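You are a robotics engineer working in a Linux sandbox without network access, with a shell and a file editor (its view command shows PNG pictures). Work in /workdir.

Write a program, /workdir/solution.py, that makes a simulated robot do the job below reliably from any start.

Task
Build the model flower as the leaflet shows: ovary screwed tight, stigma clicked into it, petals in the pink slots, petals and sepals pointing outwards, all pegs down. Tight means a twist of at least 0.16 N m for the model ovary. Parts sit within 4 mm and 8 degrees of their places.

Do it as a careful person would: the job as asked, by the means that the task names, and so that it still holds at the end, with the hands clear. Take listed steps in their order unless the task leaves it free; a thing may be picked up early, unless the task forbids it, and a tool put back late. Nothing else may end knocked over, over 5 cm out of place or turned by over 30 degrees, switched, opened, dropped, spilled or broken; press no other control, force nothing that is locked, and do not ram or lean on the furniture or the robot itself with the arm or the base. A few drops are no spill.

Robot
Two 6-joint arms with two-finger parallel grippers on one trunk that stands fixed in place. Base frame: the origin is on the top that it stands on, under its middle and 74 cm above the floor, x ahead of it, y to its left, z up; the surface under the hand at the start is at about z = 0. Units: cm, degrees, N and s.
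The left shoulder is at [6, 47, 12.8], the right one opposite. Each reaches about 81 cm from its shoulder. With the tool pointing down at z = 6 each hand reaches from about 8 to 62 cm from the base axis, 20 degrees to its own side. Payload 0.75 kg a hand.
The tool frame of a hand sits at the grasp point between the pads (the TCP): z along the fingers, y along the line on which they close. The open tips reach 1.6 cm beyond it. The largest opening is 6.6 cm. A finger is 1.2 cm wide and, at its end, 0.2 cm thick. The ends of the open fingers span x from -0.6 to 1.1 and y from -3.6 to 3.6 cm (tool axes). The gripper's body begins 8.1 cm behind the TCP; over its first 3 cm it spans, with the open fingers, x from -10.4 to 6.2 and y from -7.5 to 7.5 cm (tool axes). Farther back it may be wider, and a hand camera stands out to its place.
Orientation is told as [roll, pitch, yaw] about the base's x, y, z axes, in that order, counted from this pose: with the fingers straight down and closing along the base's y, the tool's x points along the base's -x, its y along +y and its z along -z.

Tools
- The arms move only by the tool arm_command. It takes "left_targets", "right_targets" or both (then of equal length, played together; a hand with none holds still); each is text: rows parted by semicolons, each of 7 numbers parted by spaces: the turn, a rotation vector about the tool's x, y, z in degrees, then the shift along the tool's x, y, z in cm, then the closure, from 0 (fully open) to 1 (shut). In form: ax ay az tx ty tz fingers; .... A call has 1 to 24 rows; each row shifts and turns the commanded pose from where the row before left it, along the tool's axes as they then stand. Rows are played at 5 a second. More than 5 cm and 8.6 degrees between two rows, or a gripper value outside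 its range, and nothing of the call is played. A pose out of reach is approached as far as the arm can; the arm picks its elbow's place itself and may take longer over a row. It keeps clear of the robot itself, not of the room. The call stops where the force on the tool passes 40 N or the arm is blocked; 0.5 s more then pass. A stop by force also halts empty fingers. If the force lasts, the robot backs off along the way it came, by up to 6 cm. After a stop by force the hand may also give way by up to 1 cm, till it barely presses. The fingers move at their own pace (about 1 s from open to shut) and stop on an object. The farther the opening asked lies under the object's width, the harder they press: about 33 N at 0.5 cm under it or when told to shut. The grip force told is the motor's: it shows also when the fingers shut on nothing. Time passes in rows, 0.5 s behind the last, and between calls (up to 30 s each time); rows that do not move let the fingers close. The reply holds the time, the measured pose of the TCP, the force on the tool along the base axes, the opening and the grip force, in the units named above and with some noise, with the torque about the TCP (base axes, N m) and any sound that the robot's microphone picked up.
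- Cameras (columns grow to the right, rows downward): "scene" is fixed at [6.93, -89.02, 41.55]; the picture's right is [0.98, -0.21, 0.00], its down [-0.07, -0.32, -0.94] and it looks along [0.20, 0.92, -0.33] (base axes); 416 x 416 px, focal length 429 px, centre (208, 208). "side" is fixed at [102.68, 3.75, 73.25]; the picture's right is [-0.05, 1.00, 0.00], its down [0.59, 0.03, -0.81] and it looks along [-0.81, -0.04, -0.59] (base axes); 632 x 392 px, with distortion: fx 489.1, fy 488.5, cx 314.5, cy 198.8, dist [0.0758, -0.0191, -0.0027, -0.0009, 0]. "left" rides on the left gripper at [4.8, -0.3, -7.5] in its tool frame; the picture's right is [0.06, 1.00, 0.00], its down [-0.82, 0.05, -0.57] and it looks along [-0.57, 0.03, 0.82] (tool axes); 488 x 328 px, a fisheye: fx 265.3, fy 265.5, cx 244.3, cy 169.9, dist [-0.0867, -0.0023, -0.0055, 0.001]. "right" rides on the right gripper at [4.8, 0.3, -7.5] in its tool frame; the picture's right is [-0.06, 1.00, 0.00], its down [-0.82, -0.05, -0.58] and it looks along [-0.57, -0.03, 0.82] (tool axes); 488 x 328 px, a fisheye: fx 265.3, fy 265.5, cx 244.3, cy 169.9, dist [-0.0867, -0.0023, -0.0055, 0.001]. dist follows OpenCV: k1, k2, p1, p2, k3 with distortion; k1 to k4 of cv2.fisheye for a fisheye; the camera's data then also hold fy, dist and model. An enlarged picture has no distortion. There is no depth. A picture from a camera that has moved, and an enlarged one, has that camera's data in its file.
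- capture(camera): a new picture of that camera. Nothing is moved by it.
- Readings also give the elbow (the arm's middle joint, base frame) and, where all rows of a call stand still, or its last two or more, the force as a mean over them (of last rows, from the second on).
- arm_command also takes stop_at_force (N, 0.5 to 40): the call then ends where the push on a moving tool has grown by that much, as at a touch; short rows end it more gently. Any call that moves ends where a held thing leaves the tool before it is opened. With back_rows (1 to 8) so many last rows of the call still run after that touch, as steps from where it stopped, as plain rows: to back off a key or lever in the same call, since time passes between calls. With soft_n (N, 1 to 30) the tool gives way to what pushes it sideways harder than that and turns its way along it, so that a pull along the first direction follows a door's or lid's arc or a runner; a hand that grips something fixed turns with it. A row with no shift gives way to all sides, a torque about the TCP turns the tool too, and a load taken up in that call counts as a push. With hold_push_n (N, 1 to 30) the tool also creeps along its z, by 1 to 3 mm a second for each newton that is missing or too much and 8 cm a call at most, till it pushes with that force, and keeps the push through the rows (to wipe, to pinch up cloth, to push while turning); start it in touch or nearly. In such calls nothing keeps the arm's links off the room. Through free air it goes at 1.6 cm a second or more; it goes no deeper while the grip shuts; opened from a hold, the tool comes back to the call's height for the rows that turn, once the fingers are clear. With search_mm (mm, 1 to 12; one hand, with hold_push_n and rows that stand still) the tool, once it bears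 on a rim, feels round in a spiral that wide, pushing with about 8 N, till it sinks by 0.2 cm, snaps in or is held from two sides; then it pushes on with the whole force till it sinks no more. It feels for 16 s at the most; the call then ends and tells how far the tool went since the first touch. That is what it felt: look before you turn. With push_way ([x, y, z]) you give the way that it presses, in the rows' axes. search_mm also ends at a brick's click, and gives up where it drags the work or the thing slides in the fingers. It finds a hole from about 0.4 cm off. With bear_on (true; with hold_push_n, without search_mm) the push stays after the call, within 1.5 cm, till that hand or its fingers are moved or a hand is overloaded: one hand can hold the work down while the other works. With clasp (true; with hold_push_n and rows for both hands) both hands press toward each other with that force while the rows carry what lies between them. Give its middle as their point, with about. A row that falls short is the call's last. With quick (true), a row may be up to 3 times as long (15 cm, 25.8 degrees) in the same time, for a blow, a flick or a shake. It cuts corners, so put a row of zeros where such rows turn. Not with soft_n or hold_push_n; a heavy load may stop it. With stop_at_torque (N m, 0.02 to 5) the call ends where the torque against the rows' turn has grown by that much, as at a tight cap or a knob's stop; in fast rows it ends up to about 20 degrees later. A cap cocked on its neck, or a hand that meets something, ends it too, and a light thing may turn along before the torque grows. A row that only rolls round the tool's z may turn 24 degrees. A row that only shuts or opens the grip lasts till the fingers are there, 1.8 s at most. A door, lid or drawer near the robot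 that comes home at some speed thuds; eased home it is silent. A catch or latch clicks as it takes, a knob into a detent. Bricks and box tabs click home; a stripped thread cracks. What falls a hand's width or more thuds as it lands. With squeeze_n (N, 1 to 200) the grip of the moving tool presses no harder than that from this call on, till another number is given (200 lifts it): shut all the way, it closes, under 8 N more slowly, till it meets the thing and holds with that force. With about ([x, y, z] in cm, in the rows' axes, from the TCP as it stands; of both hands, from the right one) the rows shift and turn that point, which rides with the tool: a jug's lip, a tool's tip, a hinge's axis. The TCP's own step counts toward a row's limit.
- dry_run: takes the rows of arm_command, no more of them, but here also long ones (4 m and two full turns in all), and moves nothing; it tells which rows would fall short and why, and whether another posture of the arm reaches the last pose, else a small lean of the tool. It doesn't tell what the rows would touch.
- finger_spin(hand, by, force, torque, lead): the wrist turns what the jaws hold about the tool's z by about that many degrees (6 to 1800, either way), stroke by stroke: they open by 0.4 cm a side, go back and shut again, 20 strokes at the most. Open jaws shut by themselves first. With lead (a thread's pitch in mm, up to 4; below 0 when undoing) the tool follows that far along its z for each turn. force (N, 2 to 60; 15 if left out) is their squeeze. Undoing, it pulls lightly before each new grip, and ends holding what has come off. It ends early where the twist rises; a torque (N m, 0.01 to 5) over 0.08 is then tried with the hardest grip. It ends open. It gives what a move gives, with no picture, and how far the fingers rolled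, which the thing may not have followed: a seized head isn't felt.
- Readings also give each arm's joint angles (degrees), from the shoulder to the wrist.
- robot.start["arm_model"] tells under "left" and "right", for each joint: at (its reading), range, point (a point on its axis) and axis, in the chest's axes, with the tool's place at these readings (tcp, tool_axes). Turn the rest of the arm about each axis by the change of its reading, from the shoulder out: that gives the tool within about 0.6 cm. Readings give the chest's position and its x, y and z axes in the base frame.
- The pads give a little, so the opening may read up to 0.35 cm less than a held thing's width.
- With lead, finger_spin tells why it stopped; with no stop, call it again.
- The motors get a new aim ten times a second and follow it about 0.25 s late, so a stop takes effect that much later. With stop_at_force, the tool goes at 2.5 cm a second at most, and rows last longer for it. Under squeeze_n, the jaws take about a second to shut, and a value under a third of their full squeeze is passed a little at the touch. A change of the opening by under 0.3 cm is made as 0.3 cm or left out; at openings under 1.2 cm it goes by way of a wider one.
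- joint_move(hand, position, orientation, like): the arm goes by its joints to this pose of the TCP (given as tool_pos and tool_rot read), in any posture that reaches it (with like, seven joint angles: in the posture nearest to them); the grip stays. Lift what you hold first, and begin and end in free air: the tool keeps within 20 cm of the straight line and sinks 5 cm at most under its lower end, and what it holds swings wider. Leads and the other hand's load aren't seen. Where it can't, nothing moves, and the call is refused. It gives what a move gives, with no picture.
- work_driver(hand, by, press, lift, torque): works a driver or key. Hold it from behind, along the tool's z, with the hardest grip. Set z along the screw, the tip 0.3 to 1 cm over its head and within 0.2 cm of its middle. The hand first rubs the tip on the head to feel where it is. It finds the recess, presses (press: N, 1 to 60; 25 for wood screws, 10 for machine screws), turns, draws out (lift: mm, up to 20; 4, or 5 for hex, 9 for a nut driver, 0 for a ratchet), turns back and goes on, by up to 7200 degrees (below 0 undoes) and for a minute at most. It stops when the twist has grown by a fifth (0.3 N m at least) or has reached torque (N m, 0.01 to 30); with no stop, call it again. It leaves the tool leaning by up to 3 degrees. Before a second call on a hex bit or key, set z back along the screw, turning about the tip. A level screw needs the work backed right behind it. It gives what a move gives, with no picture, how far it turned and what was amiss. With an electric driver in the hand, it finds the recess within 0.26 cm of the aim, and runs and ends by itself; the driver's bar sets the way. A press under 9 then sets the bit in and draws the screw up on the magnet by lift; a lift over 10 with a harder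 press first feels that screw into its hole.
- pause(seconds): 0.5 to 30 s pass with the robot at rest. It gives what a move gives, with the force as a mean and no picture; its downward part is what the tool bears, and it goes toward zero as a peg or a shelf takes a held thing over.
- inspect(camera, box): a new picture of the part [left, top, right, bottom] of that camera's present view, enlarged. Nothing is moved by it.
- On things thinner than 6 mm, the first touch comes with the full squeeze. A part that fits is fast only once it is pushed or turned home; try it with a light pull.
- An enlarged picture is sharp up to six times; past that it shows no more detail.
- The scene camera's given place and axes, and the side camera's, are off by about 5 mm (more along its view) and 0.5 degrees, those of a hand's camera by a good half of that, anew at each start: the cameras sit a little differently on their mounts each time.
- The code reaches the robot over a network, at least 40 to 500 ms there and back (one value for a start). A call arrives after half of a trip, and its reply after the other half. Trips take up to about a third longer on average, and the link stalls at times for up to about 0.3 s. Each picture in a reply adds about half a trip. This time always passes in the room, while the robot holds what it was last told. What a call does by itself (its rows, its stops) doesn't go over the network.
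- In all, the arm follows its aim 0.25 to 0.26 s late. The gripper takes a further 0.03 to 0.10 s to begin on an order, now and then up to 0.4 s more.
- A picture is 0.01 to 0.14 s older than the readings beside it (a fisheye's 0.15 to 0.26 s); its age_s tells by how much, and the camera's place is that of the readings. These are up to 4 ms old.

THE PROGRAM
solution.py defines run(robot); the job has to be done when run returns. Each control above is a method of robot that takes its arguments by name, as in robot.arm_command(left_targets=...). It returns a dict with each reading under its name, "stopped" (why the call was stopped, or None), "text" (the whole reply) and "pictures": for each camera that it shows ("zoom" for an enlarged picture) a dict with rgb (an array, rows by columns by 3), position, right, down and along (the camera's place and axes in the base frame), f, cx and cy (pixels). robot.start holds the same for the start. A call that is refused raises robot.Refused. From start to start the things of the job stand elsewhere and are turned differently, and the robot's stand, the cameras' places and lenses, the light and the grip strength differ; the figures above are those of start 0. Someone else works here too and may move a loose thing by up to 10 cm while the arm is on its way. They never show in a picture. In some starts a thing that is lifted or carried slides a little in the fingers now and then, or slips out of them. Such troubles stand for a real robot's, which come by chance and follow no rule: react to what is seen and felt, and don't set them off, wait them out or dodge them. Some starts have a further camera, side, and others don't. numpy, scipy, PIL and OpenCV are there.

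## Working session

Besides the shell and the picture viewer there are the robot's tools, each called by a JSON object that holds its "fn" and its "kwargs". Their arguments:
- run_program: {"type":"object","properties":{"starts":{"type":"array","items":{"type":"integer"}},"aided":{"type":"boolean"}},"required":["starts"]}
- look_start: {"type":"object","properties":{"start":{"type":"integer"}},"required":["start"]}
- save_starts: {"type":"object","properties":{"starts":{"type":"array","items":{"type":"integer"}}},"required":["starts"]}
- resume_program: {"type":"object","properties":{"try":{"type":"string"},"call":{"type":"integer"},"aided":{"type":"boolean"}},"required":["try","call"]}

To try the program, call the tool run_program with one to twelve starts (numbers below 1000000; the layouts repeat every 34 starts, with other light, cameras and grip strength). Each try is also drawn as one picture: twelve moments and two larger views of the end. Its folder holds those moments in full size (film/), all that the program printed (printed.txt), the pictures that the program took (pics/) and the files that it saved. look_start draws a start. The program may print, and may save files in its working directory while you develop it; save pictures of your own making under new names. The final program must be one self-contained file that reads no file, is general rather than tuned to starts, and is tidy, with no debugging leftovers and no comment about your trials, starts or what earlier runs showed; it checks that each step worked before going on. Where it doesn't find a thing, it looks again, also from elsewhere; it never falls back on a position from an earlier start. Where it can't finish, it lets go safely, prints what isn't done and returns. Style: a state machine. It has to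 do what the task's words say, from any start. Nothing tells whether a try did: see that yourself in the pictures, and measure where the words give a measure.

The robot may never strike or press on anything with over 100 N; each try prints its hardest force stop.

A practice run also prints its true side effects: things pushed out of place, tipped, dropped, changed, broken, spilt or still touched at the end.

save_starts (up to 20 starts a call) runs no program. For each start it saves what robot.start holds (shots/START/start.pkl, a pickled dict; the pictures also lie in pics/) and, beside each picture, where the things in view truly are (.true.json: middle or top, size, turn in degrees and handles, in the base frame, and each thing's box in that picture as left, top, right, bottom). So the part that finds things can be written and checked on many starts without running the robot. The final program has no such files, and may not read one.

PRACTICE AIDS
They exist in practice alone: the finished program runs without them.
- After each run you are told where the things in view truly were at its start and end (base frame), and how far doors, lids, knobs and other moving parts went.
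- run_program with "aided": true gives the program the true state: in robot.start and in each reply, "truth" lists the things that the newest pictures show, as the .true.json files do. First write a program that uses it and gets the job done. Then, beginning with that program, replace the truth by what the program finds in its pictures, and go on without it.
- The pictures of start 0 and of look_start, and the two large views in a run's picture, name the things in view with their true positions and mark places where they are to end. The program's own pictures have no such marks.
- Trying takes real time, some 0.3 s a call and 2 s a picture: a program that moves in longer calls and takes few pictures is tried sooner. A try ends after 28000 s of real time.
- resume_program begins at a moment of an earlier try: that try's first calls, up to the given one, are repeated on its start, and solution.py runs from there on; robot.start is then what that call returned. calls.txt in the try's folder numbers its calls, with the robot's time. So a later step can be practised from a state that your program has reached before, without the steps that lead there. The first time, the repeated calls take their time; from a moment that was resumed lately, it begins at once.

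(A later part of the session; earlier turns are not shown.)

```bash
cd /workdir; ls; wc -l src/*; cat src/a_geom.py src/b_shapes.py
```

```text
dev
pics
runs
shots
solution.py
src
start0
view
  159 src/a_geom.py
   89 src/b_shapes.py
   53 src/c_parts.py
  330 src/d_vision.py
  182 src/e_arm.py
  813 total
import itertools
import math

import cv2
import numpy as np
from scipy.optimize import least_squares
from scipy.spatial import ConvexHull, cKDTree
from scipy.spatial.transform import Rotation

HANDS = ("left", "right")
EX, EY, EZ = np.eye(3)
FINGERS_DOWN = np.diag([-1.0, 1.0, -1.0])


# ---------------------------------------------------------------- geometry

def unit(v):
    v = np.asarray(v, float)
    return v / (np.linalg.norm(v, axis=-1, keepdims=True) + 1e-12)


def rot(vec):
    """Rotation matrix of a rotation vector in degrees."""
    return cv2.Rodrigues(np.radians(np.asarray(vec, float)))[0]


def rotvec(R):
    return Rotation.from_matrix(R).as_rotvec(degrees=True)


def pose(R=np.eye(3), p=(0, 0, 0)):
    T = np.eye(4)
    T[:3, :3], T[:3, 3] = R, p
    return T


def shift(p):
    return pose(p=p)


def turn(vec):
    return pose(rot(vec))


def inv(T):
    return pose(T[:3, :3].T, -T[:3, :3].T @ T[:3, 3])


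def apply(T, pts):
    return np.asarray(pts, float) @ T[:3, :3].T + T[:3, 3]


def twist(v):
    """Pose of six numbers: a shift in cm, then a rotation vector in degrees."""
    return pose(rot(v[3:6]), v[:3])


def untwist(T):
    return np.concatenate([T[:3, 3], rotvec(T[:3, :3])])


def gap(A, B):
    """Distance and angle between two poses."""
    cos = (np.trace(A[:3, :3].T @ B[:3, :3]) - 1) / 2
    return np.linalg.norm(A[:3, 3] - B[:3, 3]), math.degrees(math.acos(min(1, max(-1, cos))))


def grid(*axes):
    return np.stack(np.meshgrid(*axes, indexing="ij"), -1)


def spread(count):
    """Directions spread evenly over the sphere."""
    z = 1 - (2 * np.arange(count) + 1) / count
    angle = np.arange(count) * math.pi * (3 - math.sqrt(5))
    return np.column_stack([np.sqrt(1 - z * z) * np.cos(angle), np.sqrt(1 - z * z) * np.sin(angle), z])


def blend(A, B, t):
    return pose(A[:3, :3] @ rot(t * rotvec(A[:3, :3].T @ B[:3, :3])), (1 - t) * A[:3, 3] + t * B[:3, 3])


def angle_between(a, b):
    return math.degrees(math.acos(min(1, max(-1, float(unit(a) @ unit(b))))))


def frame(z, x, p=(0, 0, 0)):
    """Pose with this z axis and with its x axis as near to x as can be."""
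    z = unit(z)
    x = unit(np.asarray(x, float) - z * (z @ x))
    return pose(np.column_stack([x, np.cross(z, x), z]), p)


def heading(deg):
    return np.array([math.cos(math.radians(deg)), math.sin(math.radians(deg)), 0.0])


def azimuth(v):
    return math.degrees(math.atan2(v[1], v[0]))


def wrap(deg, period=360):
    return (deg + period / 2) % period - period / 2


def rot_y(deg):
    c, s = math.cos(math.radians(deg)), math.sin(math.radians(deg))
    return np.array([[c, 0, s], [0, 1, 0], [-s, 0, c]])


def rot_z(deg):
    c, s = math.cos(math.radians(deg)), math.sin(math.radians(deg))
    return np.array([[c, -s, 0], [s, c, 0], [0, 0, 1]])


# ---------------------------------------------------------------- kinematics

class Chain:
    """Closed-form kinematics of one arm; joints: waist, shoulder, elbow, roll, pitch, spin."""

    def __init__(self, hand, start):
        model = start["arm_model"][hand]
        points = np.array(model["point"]) + start["chest position"]
        self.sign = 1 if hand == "right" else -1
        self.shoulder = points[1]
        self.upper = np.linalg.norm(points[3] - points[1])
        self.fore = np.linalg.norm(points[5] - points[3])
        self.tool = np.linalg.norm(np.array(model["tcp"]) - model["point"][5])
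        rise = (points[3] - points[1]) @ rot_z(self.sign * model["at"][0])
        self.kink = math.degrees(math.atan2(rise[0], rise[2])) - model["at"][1]
        self.limits = np.delete(np.array(model["range"]), 2, axis=0)

    def links(self, q):
        """Elbow, wrist and the tool's pose."""
        waist = rot_z(self.sign * q[0])
        elbow = self.shoulder + self.upper * (waist @ rot_y(q[1] + self.kink))[:, 2]
        fore = waist @ rot_y(q[1] + q[2])
        wrist = elbow + self.fore * fore[:, 2]
        R = fore @ rot_z(self.sign * q[3]) @ rot_y(q[4]) @ rot_z(self.sign * q[5])
        return elbow, wrist, pose(R, wrist + self.tool * R[:, 2])

    def forward(self, q):
        return self.links(q)[2]

    def inverse(self, T):
        """Joint angles with the elbow up, or None where the arm is too short."""
        d = T[:3, 3] - self.tool * T[:3, 2] - self.shoulder
        length = np.linalg.norm(d)
        cos = (length ** 2 - self.upper ** 2 - self.fore ** 2) / (2 * self.upper * self.fore)
        if abs(cos) >= 1:
            return None
        bend = math.acos(cos)
        lean = math.acos(d[2] / length) - math.atan2(self.fore * math.sin(bend), self.upper + self.fore * cos)
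        waist, shoulder, elbow = azimuth(d), math.degrees(lean) - self.kink, math.degrees(bend) + self.kink
        W = (rot_z(waist) @ rot_y(shoulder + elbow)).T @ T[:3, :3]
        pitch = math.degrees(math.acos(min(1, max(-1, W[2, 2]))))
        roll = math.degrees(math.atan2(W[1, 2], W[0, 2]))
        spin = math.degrees(math.atan2(W[2, 1], -W[2, 0]))
        return np.array([self.sign * waist, shoulder, elbow, self.sign * roll, pitch, self.sign * spin])


# ---------------------------------------------------------------- shapes

class Shape:
    """Triangle mesh made of lofts; a loft is a stack of rings with one tint."""

    def __init__(self, lofts):
        vertices, faces, self.tints, owner = [], [], [], []
        for index, (rings, tint) in enumerate(lofts):
            rings = np.asarray(rings, float)
            count, n = rings.shape[:2]
            base, new = len(vertices), []
            for i, j in itertools.product(range(count - 1), range(n)):
                a, b = base + i * n + j, base + i * n + (j + 1) % n
                new += [(a, b, b + n), (a, b + n, a + n)]
            last = base + (count - 1) * n
            for j in range(n):
                new += [(base + count * n, base + (j + 1) % n, base + j),
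                        (base + count * n + 1, last + j, last + (j + 1) % n)]
            vertices += [*rings.reshape(-1, 3), rings[0].mean(0), rings[-1].mean(0)]
            if np.linalg.det(np.array(vertices)[new]).sum() < 0:
                new = [face[::-1] for face in new]
            faces += new
            owner += [index] * len(new)
            self.tints.append(tint)
        self.vertices, self.faces = np.array(vertices), np.array(faces)
        sides = {}
        for index, face in enumerate(faces):
            for k in range(3):
                sides.setdefault(tuple(sorted((face[k], face[k - 1]))), []).append((index, face[k - 2]))
        self.edges = np.array(list(sides))
        self.edge_faces, self.edge_apex = np.array(list(sides.values())).transpose(2, 0, 1)
        self.face_loft = np.array(owner)
        self.edge_loft = self.face_loft[self.edge_faces[:, 0]]
        a, b, c = self.vertices[self.faces].transpose(1, 0, 2)
        self.normals = unit(np.cross(b - a, c - a))
        self.offsets = (self.normals * a).sum(1)
        self.crease = (self.normals[self.edge_faces[:, 0]] * self.normals[self.edge_faces[:, 1]]).sum(1) < 0.5
        self.areas = np.linalg.norm(np.cross(b - a, c - a), axis=1) / 2
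        self.centre = (self.vertices.min(0) + self.vertices.max(0)) / 2
        self.radius = np.linalg.norm(self.vertices - self.centre, axis=1).max()

    def facing(self, eye):
        return self.normals @ eye > self.offsets

    def surface(self, count, tint=None):
        """Points spread over the surface, or over its part of one tint, and the face of each."""
        steps = np.arange(count) + 0.5
        ends = np.cumsum(self.areas * (tint is None or np.array(self.tints)[self.face_loft] == tint))
        face = np.searchsorted(ends, steps * ends[-1] / count)
        s, t = np.sqrt(steps * 0.7548777 % 1)[:, None], (steps * 0.5698403 % 1)[:, None]
        a, b, c = self.vertices[self.faces[face]].transpose(1, 0, 2)
        return (1 - s) * a + s * (1 - t) * b + s * t * c, face

    def cloud(self, spacing):
        """Points on the surface and along the sharp edges, about this far apart."""
        pts = [self.surface(int(3 * self.areas.sum() / spacing ** 2))[0]]
        for a, b in self.vertices[self.edges[self.crease]]:
            pts.insert(0, np.linspace(a, b, int(2 * np.linalg.norm(b - a) / spacing) + 2))
        pts = np.vstack(pts)
        return pts[np.unique(np.round(pts / spacing), axis=0, return_index=True)[1]]


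def square_rings(levels):
    """Rings of (z, half length, half width)."""
    return [[(x, y, z), (-x, y, z), (-x, -y, z), (x, -y, z)] for z, x, y in levels]


def box_rings(x0, x1, y0, y1, z0, z1):
    return [[(x1, y1, z), (x0, y1, z), (x0, y0, z), (x1, y0, z)] for z in (z0, z1)]


def round_rings(levels, sides=20):
    """Rings of (z, radius)."""
    return [[r * heading(360 * k / sides) + z * EZ for k in range(sides)] for z, r in levels]


def blade_rings(stations, thickness):
    """Cross sections of a cupped blade from stations of (x, z, half width, rise of the rim)."""
    stations = np.asarray(stations, float)
    along = unit(np.gradient(stations[:, :2], axis=0))
    across = np.array([-1, -0.55, 0, 0.55, 1])
    rings = []
    for (x, z, width, rise), (dx, dz) in zip(stations, along):
        normal = np.array([-dz, 0, dx])
        middle = np.array([x, 0, z]) + np.outer(across * width, EY) + np.outer(rise * across ** 2, normal)
        rings.append([*(middle + normal * thickness / 2), *(middle - normal * thickness / 2)[::-1]])
    return rings
```

```bash
cd /workdir; cat src/c_parts.py
```

```text
# ---------------------------------------------------------------- the things of the job

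BLOCK = square_rings([(0, 0.8, 0.7), (1.8, 0.8, 0.7), (2.0, 0.6, 0.5)])
PEG = square_rings([(-1.35, 0.38, 0.23), (-1.18, 0.5, 0.35), (0.1, 0.5, 0.35)])
SEPAL_BLADE = blade_rings([
    (0.6, 0.35, 0.63, 0.06), (1.2, 0.36, 1.06, 0.19), (1.9, 0.39, 1.38, 0.32), (2.6, 0.44, 1.54, 0.40),
    (3.3, 0.49, 1.51, 0.38), (4.0, 0.55, 1.30, 0.28), (4.7, 0.62, 0.93, 0.14), (5.3, 0.68, 0.53, 0.04),
    (5.86, 0.74, 0.13, 0)], 0.3)
PETAL_BLADE = blade_rings([
    (0.6, 1.05, 0.61, 0), (1.5, 1.23, 1.42, 0.07), (2.5, 1.53, 2.09, 0.19), (3.5, 1.91, 2.64, 0.32),
    (4.5, 2.35, 3.02, 0.41), (5.4, 2.75, 3.14, 0.43), (6.3, 3.12, 2.90, 0.36), (7.0, 3.35, 2.32, 0.23),
    (7.6, 3.5, 1.39, 0.09), (8.0, 3.56, 0.72, 0.01), (8.48, 3.59, 0.04, 0)], 0.3)
SEPAL = Shape([(BLOCK, "leaf"), (PEG, "leaf"), (SEPAL_BLADE, "leaf")])
PETAL = Shape([(BLOCK, "pink"), (PEG, "pink"), (PETAL_BLADE, "pink")])
OVARY = Shape([(round_rings([(0, 1.8), (2.1, 1.8), (2.89, 1.31), (2.9, 0.86), (4.3, 0.86)]), "lime")])
STIGMA = Shape([
    (round_rings([(-1.15, 0.17), (-1.03, 0.255), (0, 0.255), (0, 0.75), (0.05, 0.75), (0.88, 0.43), (3.5, 0.43)], 14),
     "lime"),
    (round_rings([(3.48, 0.54), (3.76, 0.91), (4.69, 0.91), (4.97, 0.66)], 14), "orange")])
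STAMEN = Shape([
    (round_rings([(-1.35, 0.15), (-1.2, 0.25), (0, 0.25), (0, 0.51), (0.39, 0.51), (0.96, 0.3), (5.42, 0.3)], 14),
     "cream"),
    (round_rings([(5.4, 0.43), (5.61, 0.65), (7.13, 0.65), (7.38, 0.42)], 14), "yellow")])

DISC_LEVEL = 11.2
BOARD_LEVEL = 1.8
SPOKES = [turn([0, 0, 72 * k]) for k in range(5)]
STAMEN_SEATS = [spoke @ shift([3.3, 0, 0]) for spoke in SPOKES]
SEPAL_SEATS = [spoke @ shift([5.7, 0, 0]) for spoke in SPOKES]
PETAL_SEATS = [spoke @ turn([0, 0, 36]) @ shift([5.0, 0, 0]) for spoke in SPOKES]
MARKS = Shape([(apply(seat, round_rings([(0, 0.69), (0.004, 0.69)], 14)), "yellow") for seat in STAMEN_SEATS]
              + [(apply(seat, square_rings([(0, 0.956, 0.805), (0.004, 0.956, 0.805)])), "pink")
                 for seat in PETAL_SEATS])
DISC = Shape([(round_rings([(-2, 7), (0, 7)], 48), "green")])
FOOT = Shape([(round_rings([(-DISC_LEVEL, 7.5), (-9, 7.5), (-9, 1.2), (-2, 1.2)], 24), "green")])
STUD = Shape([(round_rings([(0, 0.4), (0.75, 0.4), (1.3, 0.3)], 10), "steel")])
BOARD = Shape([(square_rings([(-BOARD_LEVEL, 11.3, 12.8), (0, 11.3, 12.8)]), "wood")])

# Cross sections of a finger in the tool's axes: z, least x, most x, inner y and outer y, from half the opening.
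FINGER = np.array([(-8.1, -2.5, 2.9, 0.8, 2.6), (-7.0, -2.5, 2.9, 0.8, 2.6), (-5.6, -2.66, 2.9, 0.79, 2.6),
                   (-4.2, -2.36, 1.97, 0.61, 2.64), (-1.5, -1.33, 1.42, 0.31, 1.51), (1.6, -0.15, 0.85, 0, 0.13)])
FINGERS = {side: Shape([([[(x1, side * yi, z), (x0, side * yi, z), (x0, side * yo, z), (x1, side * yo, z)]
                          for z, x0, x1, yi, yo in FINGER[1:]], "dark")]) for side in (1, -1)}
TIP = np.array([0.35, 0, 1.6])
# Boxes round the rail, the camera, the housing and the wrist: least x, most x, half y, least z, most z.
HAND_BOXES = np.array([(-2.8, 2.9, 7.5, -11.2, -8.1), (2.5, 6.4, 1.5, -11, -7.0), (-11.5, -2.5, 3.7, -15.5, -8.1),
                       (-3.8, 3.8, 4.0, -25, -11)])


def fingers_at(tool, opening):
    return [(shape, tool @ shift([0, side * opening / 2, 0])) for side, shape in FINGERS.items()]
```

```bash
cd /workdir; cat src/d_vision.py
```

```text
# ---------------------------------------------------------------- pictures

def step(x, width):
    return 0.5 + 0.5 * np.tanh(x / width)


MAT_CHROMA = np.array([-0.19, -0.08])
TINTS = {
    "green": lambda u, v, light: step(-0.48 - 0.6 * u - v, 0.06) * step(-0.17 + 0.2 * v - u, 0.03),
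    "leaf": lambda u, v, light: step(-0.48 - 0.6 * u - v, 0.06) * step(-0.02 + 0.1 * v - u, 0.04),
    "lime": lambda u, v, light: step(-0.36 - v, 0.06) * step(u + 0.18 - 0.2 * v, 0.03) * step(0.02 - u, 0.04),
    "pink": lambda u, v, light: step(u - 0.17, 0.05) * step(v + 0.12 - 0.15 * u, 0.04),
    "orange": lambda u, v, light: step(u - 0.45, 0.05) * step(-0.38 - v, 0.06),
    "yellow": lambda u, v, light: step(-0.68 - v, 0.08) * step(u + 0.02, 0.04) * step(0.48 - u, 0.05),
    "cream": lambda u, v, light: step(u + 0.08, 0.03) * step(0.14 - u, 0.03) * step(v + 0.28, 0.05),
    "wood": lambda u, v, light: step(u - 0.08, 0.04) * step(0.48 - u, 0.05) * step(-0.15 - v, 0.04)
    * step(v + 0.65, 0.06),
    "paper": lambda u, v, light: step(u + 0.11, 0.02) * step(0.1 - u, 0.03) * step(v + 0.14, 0.03)
    * step(light - 62, 6),
    "dark": lambda u, v, light: step(u + 0.14, 0.03) * step(0.16 - u, 0.04) * step(v + 0.16, 0.04)
    * step(85 - light, 10),
}


def chroma(rgb):
    logs = np.log(rgb + 6)
    return logs[..., 0] - logs[..., 1], logs[..., 2] - logs[..., 1]


def lens_matrix(picture):
    return np.array([[picture["f"], 0, picture["cx"] - 0.5], [0, picture["fy"], picture["cy"] - 0.5], [0, 0, 1]])


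def straightened(picture, f=340, width=900, height=560):
    """A fisheye picture as a pinhole camera would have taken it."""
    pinhole = dict(f=f, fy=f, cx=width / 2, cy=height / 2)
    maps = cv2.fisheye.initUndistortRectifyMap(lens_matrix(picture), np.array(picture["dist"]), np.eye(3),
                                               lens_matrix(pinhole), (width, height), cv2.CV_32FC1)
    return dict(pinhole, rgb=cv2.remap(picture["rgb"], *maps, cv2.INTER_CUBIC))


def sample(image, px):
    return cv2.remap(image, np.ascontiguousarray(px, np.float32), None, cv2.INTER_LINEAR)


class View:
    """A pinhole picture, the place of its camera, and the fingers that stand in its way."""

    def __init__(self, picture, place, cast, blockers=()):
        self.f, self.middle = picture["f"], np.array([picture["cx"], picture["cy"]]) - 0.5
        self.place, self.cast, self.blockers = place, cast, list(blockers)
        self.image = cv2.GaussianBlur(picture["rgb"].astype(np.float32), (0, 0), 0.9)
        self.size = np.array(self.image.shape[1::-1])
        self.masks = {}

    def tint(self, name):
        if name not in self.masks:
            u, v = chroma(self.image)
            self.masks[name] = TINTS[name](u - self.cast[0], v - self.cast[1], self.image[..., 1]).astype(np.float32)
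        return self.masks[name]

    def mat_cast(self):
        """How far the commonest colour on the table, which is the mat's, lies from its usual one."""
        px = self.project(grid(np.arange(4, 46, 0.7), np.arange(-52, 52, 0.7), [0]).reshape(-1, 3))
        cols, rows = px[self.inside(px)].astype(int).T
        colours = self.image[rows, cols][~self.silhouette(self.blockers, 10)[rows, cols]]
        casts = np.column_stack(chroma(colours[colours.sum(1) > 60])) - MAT_CHROMA
        casts = casts[np.linalg.norm(casts, axis=1) < 0.36]
        if len(casts) < 100:
            return self.cast
        tree = cKDTree(casts)
        peak = casts[tree.query_ball_point(casts, 0.04, return_length=True).argmax()]
        return np.median(casts[tree.query_ball_point(peak, 0.08)], axis=0)

    def pixels(self, local):
        return self.middle + self.f * local[..., :2] / np.maximum(local[..., 2:], 0.3)

    def project(self, pts):
        return self.pixels(apply(inv(self.place), pts))

    def scale(self, point):
        """Pixels to a centimetre at this point."""
        return self.f / max(3.0, apply(inv(self.place), point)[2])

    def inside(self, px, margin=2):
        return ((px >= margin) & (px < self.size - 1 - margin)).all(-1)

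    def triangles(self, things):
        """Pixels and depths of the corners of the faces that the posed shapes turn to the camera."""
        found = [np.zeros((0, 3, 3))]
        for shape, T in things:
            local = inv(self.place) @ T
            corners = apply(local, shape.vertices)[shape.faces[shape.facing(inv(local)[:3, 3])]]
            found.append(corners[corners[..., 2].min(1) > 0.3])
        corners = np.vstack(found)
        return self.pixels(corners), corners[..., 2]

    def silhouette(self, things, grow=0):
        mask = np.zeros(self.image.shape[:2], np.uint8)
        for corners in np.round(self.triangles(things)[0] * 8).astype(np.int32):
            cv2.fillConvexPoly(mask, corners, 1, shift=3)
        return cv2.dilate(mask, np.ones((2 * grow + 1, 2 * grow + 1), np.uint8)) > 0


def nearest_face(px, corners, depths):
    """Depth of the nearest of the triangles at each pixel, or a large number."""
    close = ((corners.max(1) > px.min(0, initial=1e9)) & (corners.min(1) < px.max(0, initial=-1e9))).all(1)
    a, b, c = corners[close].transpose(1, 0, 2)
    depths = depths[close]
    area = (b - a)[:, 0] * (c - a)[:, 1] - (b - a)[:, 1] * (c - a)[:, 0]
    area = np.where(np.abs(area) < 1e-6, 1e-6, area)
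    dx, dy = px[:, :1] - a[:, 0], px[:, 1:] - a[:, 1]
    s = (dx * (c - a)[:, 1] - dy * (c - a)[:, 0]) / area
    t = (dy * (b - a)[:, 0] - dx * (b - a)[:, 1]) / area
    near = (1 - s - t) / depths[:, 0] + s / depths[:, 1] + t / depths[:, 2]
    return 1 / np.where((s >= 0) & (t >= 0) & (s + t <= 1), near, 1e-3).max(1, initial=1e-3)


class Outline:
    """Points on the visible edges of a shape, with their outward directions in the picture."""

    def __init__(self, view, shape, T, hiding, count=160, creases=False):
        local = inv(view.place) @ T
        px = view.pixels(apply(local, shape.vertices))
        front = shape.facing(inv(local)[:3, 3])[shape.edge_faces]
        rim = front[:, 0] != front[:, 1]
        chosen = np.flatnonzero(rim | (creases & shape.crease & front.all(1)))
        if not len(chosen):
            chosen = np.arange(len(shape.edges))
        a, b = shape.edges[chosen].T
        lengths = np.minimum(np.linalg.norm(px[b] - px[a], axis=1), 600) + 1e-6
        ends = np.cumsum(lengths)
        at = (np.arange(count) + 0.5) * ends[-1] / count
        k = np.searchsorted(ends, at)
        part, edge, a, b = 1 - (ends[k] - at) / lengths[k], chosen[k], a[k], b[k]
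        points = shape.vertices[a] + part[:, None] * (shape.vertices[b] - shape.vertices[a])
        seen = apply(local, points)
        spots = view.pixels(seen)
        normals = unit(px[b] - px[a])[:, ::-1] * [1, -1]
        apex = px[shape.edge_apex[edge, np.where(front[edge, 0], 0, 1)]]
        normals *= np.where(((apex - px[a]) * normals).sum(1) > 0, -1, 1)[:, None]
        behind = nearest_face(spots + normals * np.where(rim[edge], 1.5, 0)[:, None], *view.triangles([(shape, T)]))
        outer = behind > 500
        keep = outer | (behind > seen[:, 2] + np.where(rim[edge], 0.25, -0.03))
        self.whole = outer.sum()
        keep &= view.inside(spots, 4) & (seen[:, 2] > 2)
        margin = normals * (1.5 + 0.06 * view.f / np.maximum(seen[:, 2:], 2))
        for side in (margin, -margin):
            keep[keep] = nearest_face((spots + side)[keep], *hiding) > seen[keep, 2] - 0.3
        self.points, self.spots, self.normals, self.outer = points[keep], spots[keep], normals[keep], outer[keep]
        self.tints = np.array(shape.tints)[shape.edge_loft[edge[keep]]]


def find_edges(view, spots, normals, tints, reach, outer=True):
    """Offset along each normal to the likeliest border of the tint, and how clear that border is (0 to 1)."""
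    half = int(reach) + 4
    along = np.arange(-half, half + 1)
    lines = spots[:, None] + along[None, :, None] * normals[:, None]
    colours = sample(view.image, lines)
    own = np.zeros(lines.shape[:2], np.float32)
    for name in set(tints):
        own[tints == name] = sample(view.tint(name), lines[tints == name])
    slope = np.linalg.norm(colours[:, 2:] - colours[:, :-2], axis=2)
    contrast = slope / (colours[:, 1:-1].mean(2) + 25)
    here, before, after = slope[:, 3:-3], slope[:, 2:-4], slope[:, 4:-2]
    inner, outside = np.maximum(own[:, 1:-7], own[:, 2:-6]), np.minimum(own[:, 7:-1], own[:, 6:-2])
    apart = np.where(np.reshape(outer, (-1, 1)), 1 - 0.6 * outside, 0.6)
    clear = np.tanh(np.maximum(contrast[:, 3:-3] - 0.025, 0) / 0.13) * inner * apart
    clear *= (here >= before) & (here > after)
    best = (clear * np.exp(-0.5 * (along[4:-4] / max(reach * 0.75, 1.5)) ** 2)).argmax(1)
    rows = np.arange(len(spots))
    bend = np.minimum(before - 2 * here + after, -1e-3)[rows, best]
    return along[4:-4][best] + np.clip(0.5 * (before - after)[rows, best] / bend, -0.5, 0.5), clear[rows, best]


def edge_jacobian(view, T, points, normals):
    """Change of each point's pixel along its normal with a small twist of the thing, in the thing's axes."""
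    local = inv(view.place) @ T
    seen = apply(local, points)
    grad = np.column_stack([normals, -(normals * seen[:, :2]).sum(1) / seen[:, 2]]) * (view.f / seen[:, 2:])
    grad = grad @ local[:3, :3]
    return np.hstack([grad, np.cross(points, grad) * math.pi / 180])


class Fit:
    """The pose of a rigid group of shapes that best suits the edges in some views.

    reach: how far off the guess may be, in cm. doubt: the guess's spread along and about its own axes.
    others: posed shapes that may hide this one. play: how far the views may disagree with each other, in cm.
    The result has the share of the outline that is visible (seen) and the share of that on edges (quality).
    """

    def __init__(self, shapes, guess, views, reach, doubt=(1, 1, 1, 20, 20, 20), others=(), play=0.0, steps=9):
        self.shapes, self.views, self.pose = shapes, views, guess
        self.hiding = [view.triangles([*others, *view.blockers]) for view in views]
        self.slips = np.zeros((len(views), 2))
        prior = np.diag(1 / np.concatenate([doubt, np.full(self.slips.size, play + 1e-4)]) ** 2)
        for k in range(steps):
            H, g = self.measure(reach * (0.04 / reach) ** (max(0, k - 1) / (steps - 2)))
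            state = np.concatenate([untwist(inv(guess) @ self.pose), self.slips.ravel()])
            change = np.linalg.solve(H + prior, g - prior @ state)
            self.pose = self.pose @ twist(change[:6])
            self.slips += change[6:].reshape(-1, 2)
        self.measure(0.04)

    def measure(self, reach):
        """Normal equations from the edges within reach of the outline."""
        size = 6 + self.slips.size
        H, g, hits, visible, whole = np.zeros((size, size)), np.zeros(size), 0, 0, 0
        for (i, view), shape in itertools.product(enumerate(self.views), self.shapes):
            scale = view.scale(apply(self.pose, shape.centre))
            pixels = max(2.0, reach * scale)
            outline = Outline(view, shape, self.pose, self.hiding[i], creases=reach < 0.15)
            whole += outline.whole
            if len(outline.spots) < 4:
                continue
            spots = outline.spots + self.slips[i] * scale
            offsets, clear = find_edges(view, spots, outline.normals, outline.tints, pixels, outline.outer)
            J = np.zeros((len(spots), size))
            J[:, :6] = edge_jacobian(view, self.pose, outline.points, outline.normals)
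            J[:, 6 + 2 * i:8 + 2 * i] = outline.normals * scale
            weights = 0.4 * clear / (max(0.7, pixels / 3) ** 2 + offsets ** 2)
            H += J.T @ (J * weights[:, None])
            g += J.T @ (weights * offsets)
            hits += (outline.outer & (clear > 0.08) & (np.abs(offsets) < 1 + 0.02 * scale)).sum()
            visible += outline.outer.sum()
        self.quality, self.seen = hits / max(visible, 20), visible / max(whole, 1)
        return H, g


class Looks:
    """What a kind of thing looks like, and the ways in which it usually lies.

    tints: the first is the one to look for. ups: directions of the thing that may point up.
    grain: the step of the search in cm. level: the thing stands level at a known height.
    """

    def __init__(self, shapes, tints, ups, yaws, grain, level=False):
        self.shapes, self.grain, self.level, self.patches = shapes, grain, level, {}
        for tint in tints:
            shape = next(shape for shape in shapes if tint in shape.tints)
            points, faces = shape.surface(150 // len(tints) * (3 if level else 1), tint)
            kept = shape.normals[faces, 2] > (0.9 if level else -2)
            self.patches[tint] = points[kept], shape.normals[faces[kept]]
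        points = self.patches[tints[0]][0]
        self.anchor = points.mean(0)
        self.size = np.linalg.norm(points - self.anchor, axis=1).mean()
        self.usual = self.turns(ups, yaws)

    @staticmethod
    def turns(ups, yaws):
        return np.array([rot_z(yaw) @ frame(up, EX + 0.01 * EY)[:3, :3].T for up in ups for yaw in yaws])


class Search:
    """Finds things of one kind that the views show and that are not among the known posed shapes."""

    def __init__(self, looks, views, known):
        self.looks, self.views, self.known = looks, views, list(known)
        self.evidence = []
        for view in views:
            free = ~view.silhouette(view.blockers, 4) & (view.image.sum(2) > 10)
            self.evidence.append({tint: (2 * view.tint(tint) - 1) * free for tint in looks.patches})
        self.explain([(shape, T) for shape, T in known if shape is not BOARD])

    def explain(self, things):
        for view, maps in zip(self.views, self.evidence):
            covered = view.silhouette(things, 2)
            for values in maps.values():
                values[covered] = 0

    def finds(self, space, turns, tries=12):
        """Yields a fit for each find; space is a grid of the points where the thing may be."""
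        space = space.reshape(len(space), -1, 3)
        spots = [view.project(space) for view in self.views]
        untried = np.ones(space.shape[:2], np.float32)
        for _ in range(tries):
            votes = 0
            for view, maps, px in zip(self.views, self.evidence, spots):
                blur = min(0.3 * self.looks.size, 0.6) * view.scale(space.mean((0, 1)))
                vote = sample(cv2.GaussianBlur(next(iter(maps.values())), (0, 0), blur), px)
                votes = votes + np.minimum(vote, 1.5 * vote)
            votes *= untried
            if votes.max() < min(1.0, 0.3 * len(self.views)):
                return
            likely = space[votes > 0.35 * votes.max()]
            seed = peak = space[np.unravel_index(votes.argmax(), votes.shape)]
            for _ in range(6):
                seed = likely[np.linalg.norm(likely - seed, axis=1) < 1.5 * self.looks.size].mean(0)
            fit = self.fit_at(seed, turns)
            untried[np.linalg.norm(space - peak, axis=2) < 0.7 * self.looks.size] = 0
            if fit.quality > 0.62:
                things = [(shape, fit.pose) for shape in self.looks.shapes]
                self.known += things
                self.explain(things)
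                yield fit

    def guesses(self, seed, turns):
        """Poses near the seed that cover most of the thing's tints, the best first."""
        looks = self.looks
        steps = np.arange(-4, 5) * looks.grain
        offsets = grid(steps, steps, [0] if looks.level else steps).reshape(-1, 3)
        places = seed + offsets[np.linalg.norm(offsets, axis=1) < 4.3 * looks.grain]
        scores = np.zeros((len(turns), len(places)))
        for view, maps in zip(self.views, self.evidence):
            centres = view.project(places).astype(np.float32)[:, None]
            toward = unit(view.place[:3, 3] - seed)
            for tint, (points, normals) in looks.patches.items():
                values = cv2.GaussianBlur(maps[tint], (0, 0), 0.3 * looks.grain * view.scale(seed))
                for k, R in enumerate(turns):
                    areas = normals @ (toward @ R)
                    spots = view.project(seed + (points - looks.anchor)[areas > 0] @ R.T) - view.project(seed)
                    scores[k] += sample(values, centres + spots.astype(np.float32)) @ areas[areas > 0]
        return [pose(turns[k], places[scores[k].argmax()] - turns[k] @ looks.anchor)
                for k in np.argsort(-scores.max(1))]

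    def fit_at(self, seed, turns, count=5):
        views = [view for view in self.views if view.inside(view.project(seed), 8)]
        doubt = (2, 2, 1, 4, 4, 10) if self.looks.level else (1, 1, 1, 20, 20, 20)
        fits, starts = [], []
        for guess in self.guesses(seed, turns):
            if all(gap(guess, other)[1] > 22 for other in starts):
                starts.append(guess)
                fits.append(Fit(self.looks.shapes, guess, views, 1.5 * self.looks.grain, doubt, self.known,
                                0.25 if len(views) > 1 else 0))
                if len(fits) == count or fits[-1].quality > 0.9:
                    break
        return max(fits, key=lambda fit: fit.quality)
```

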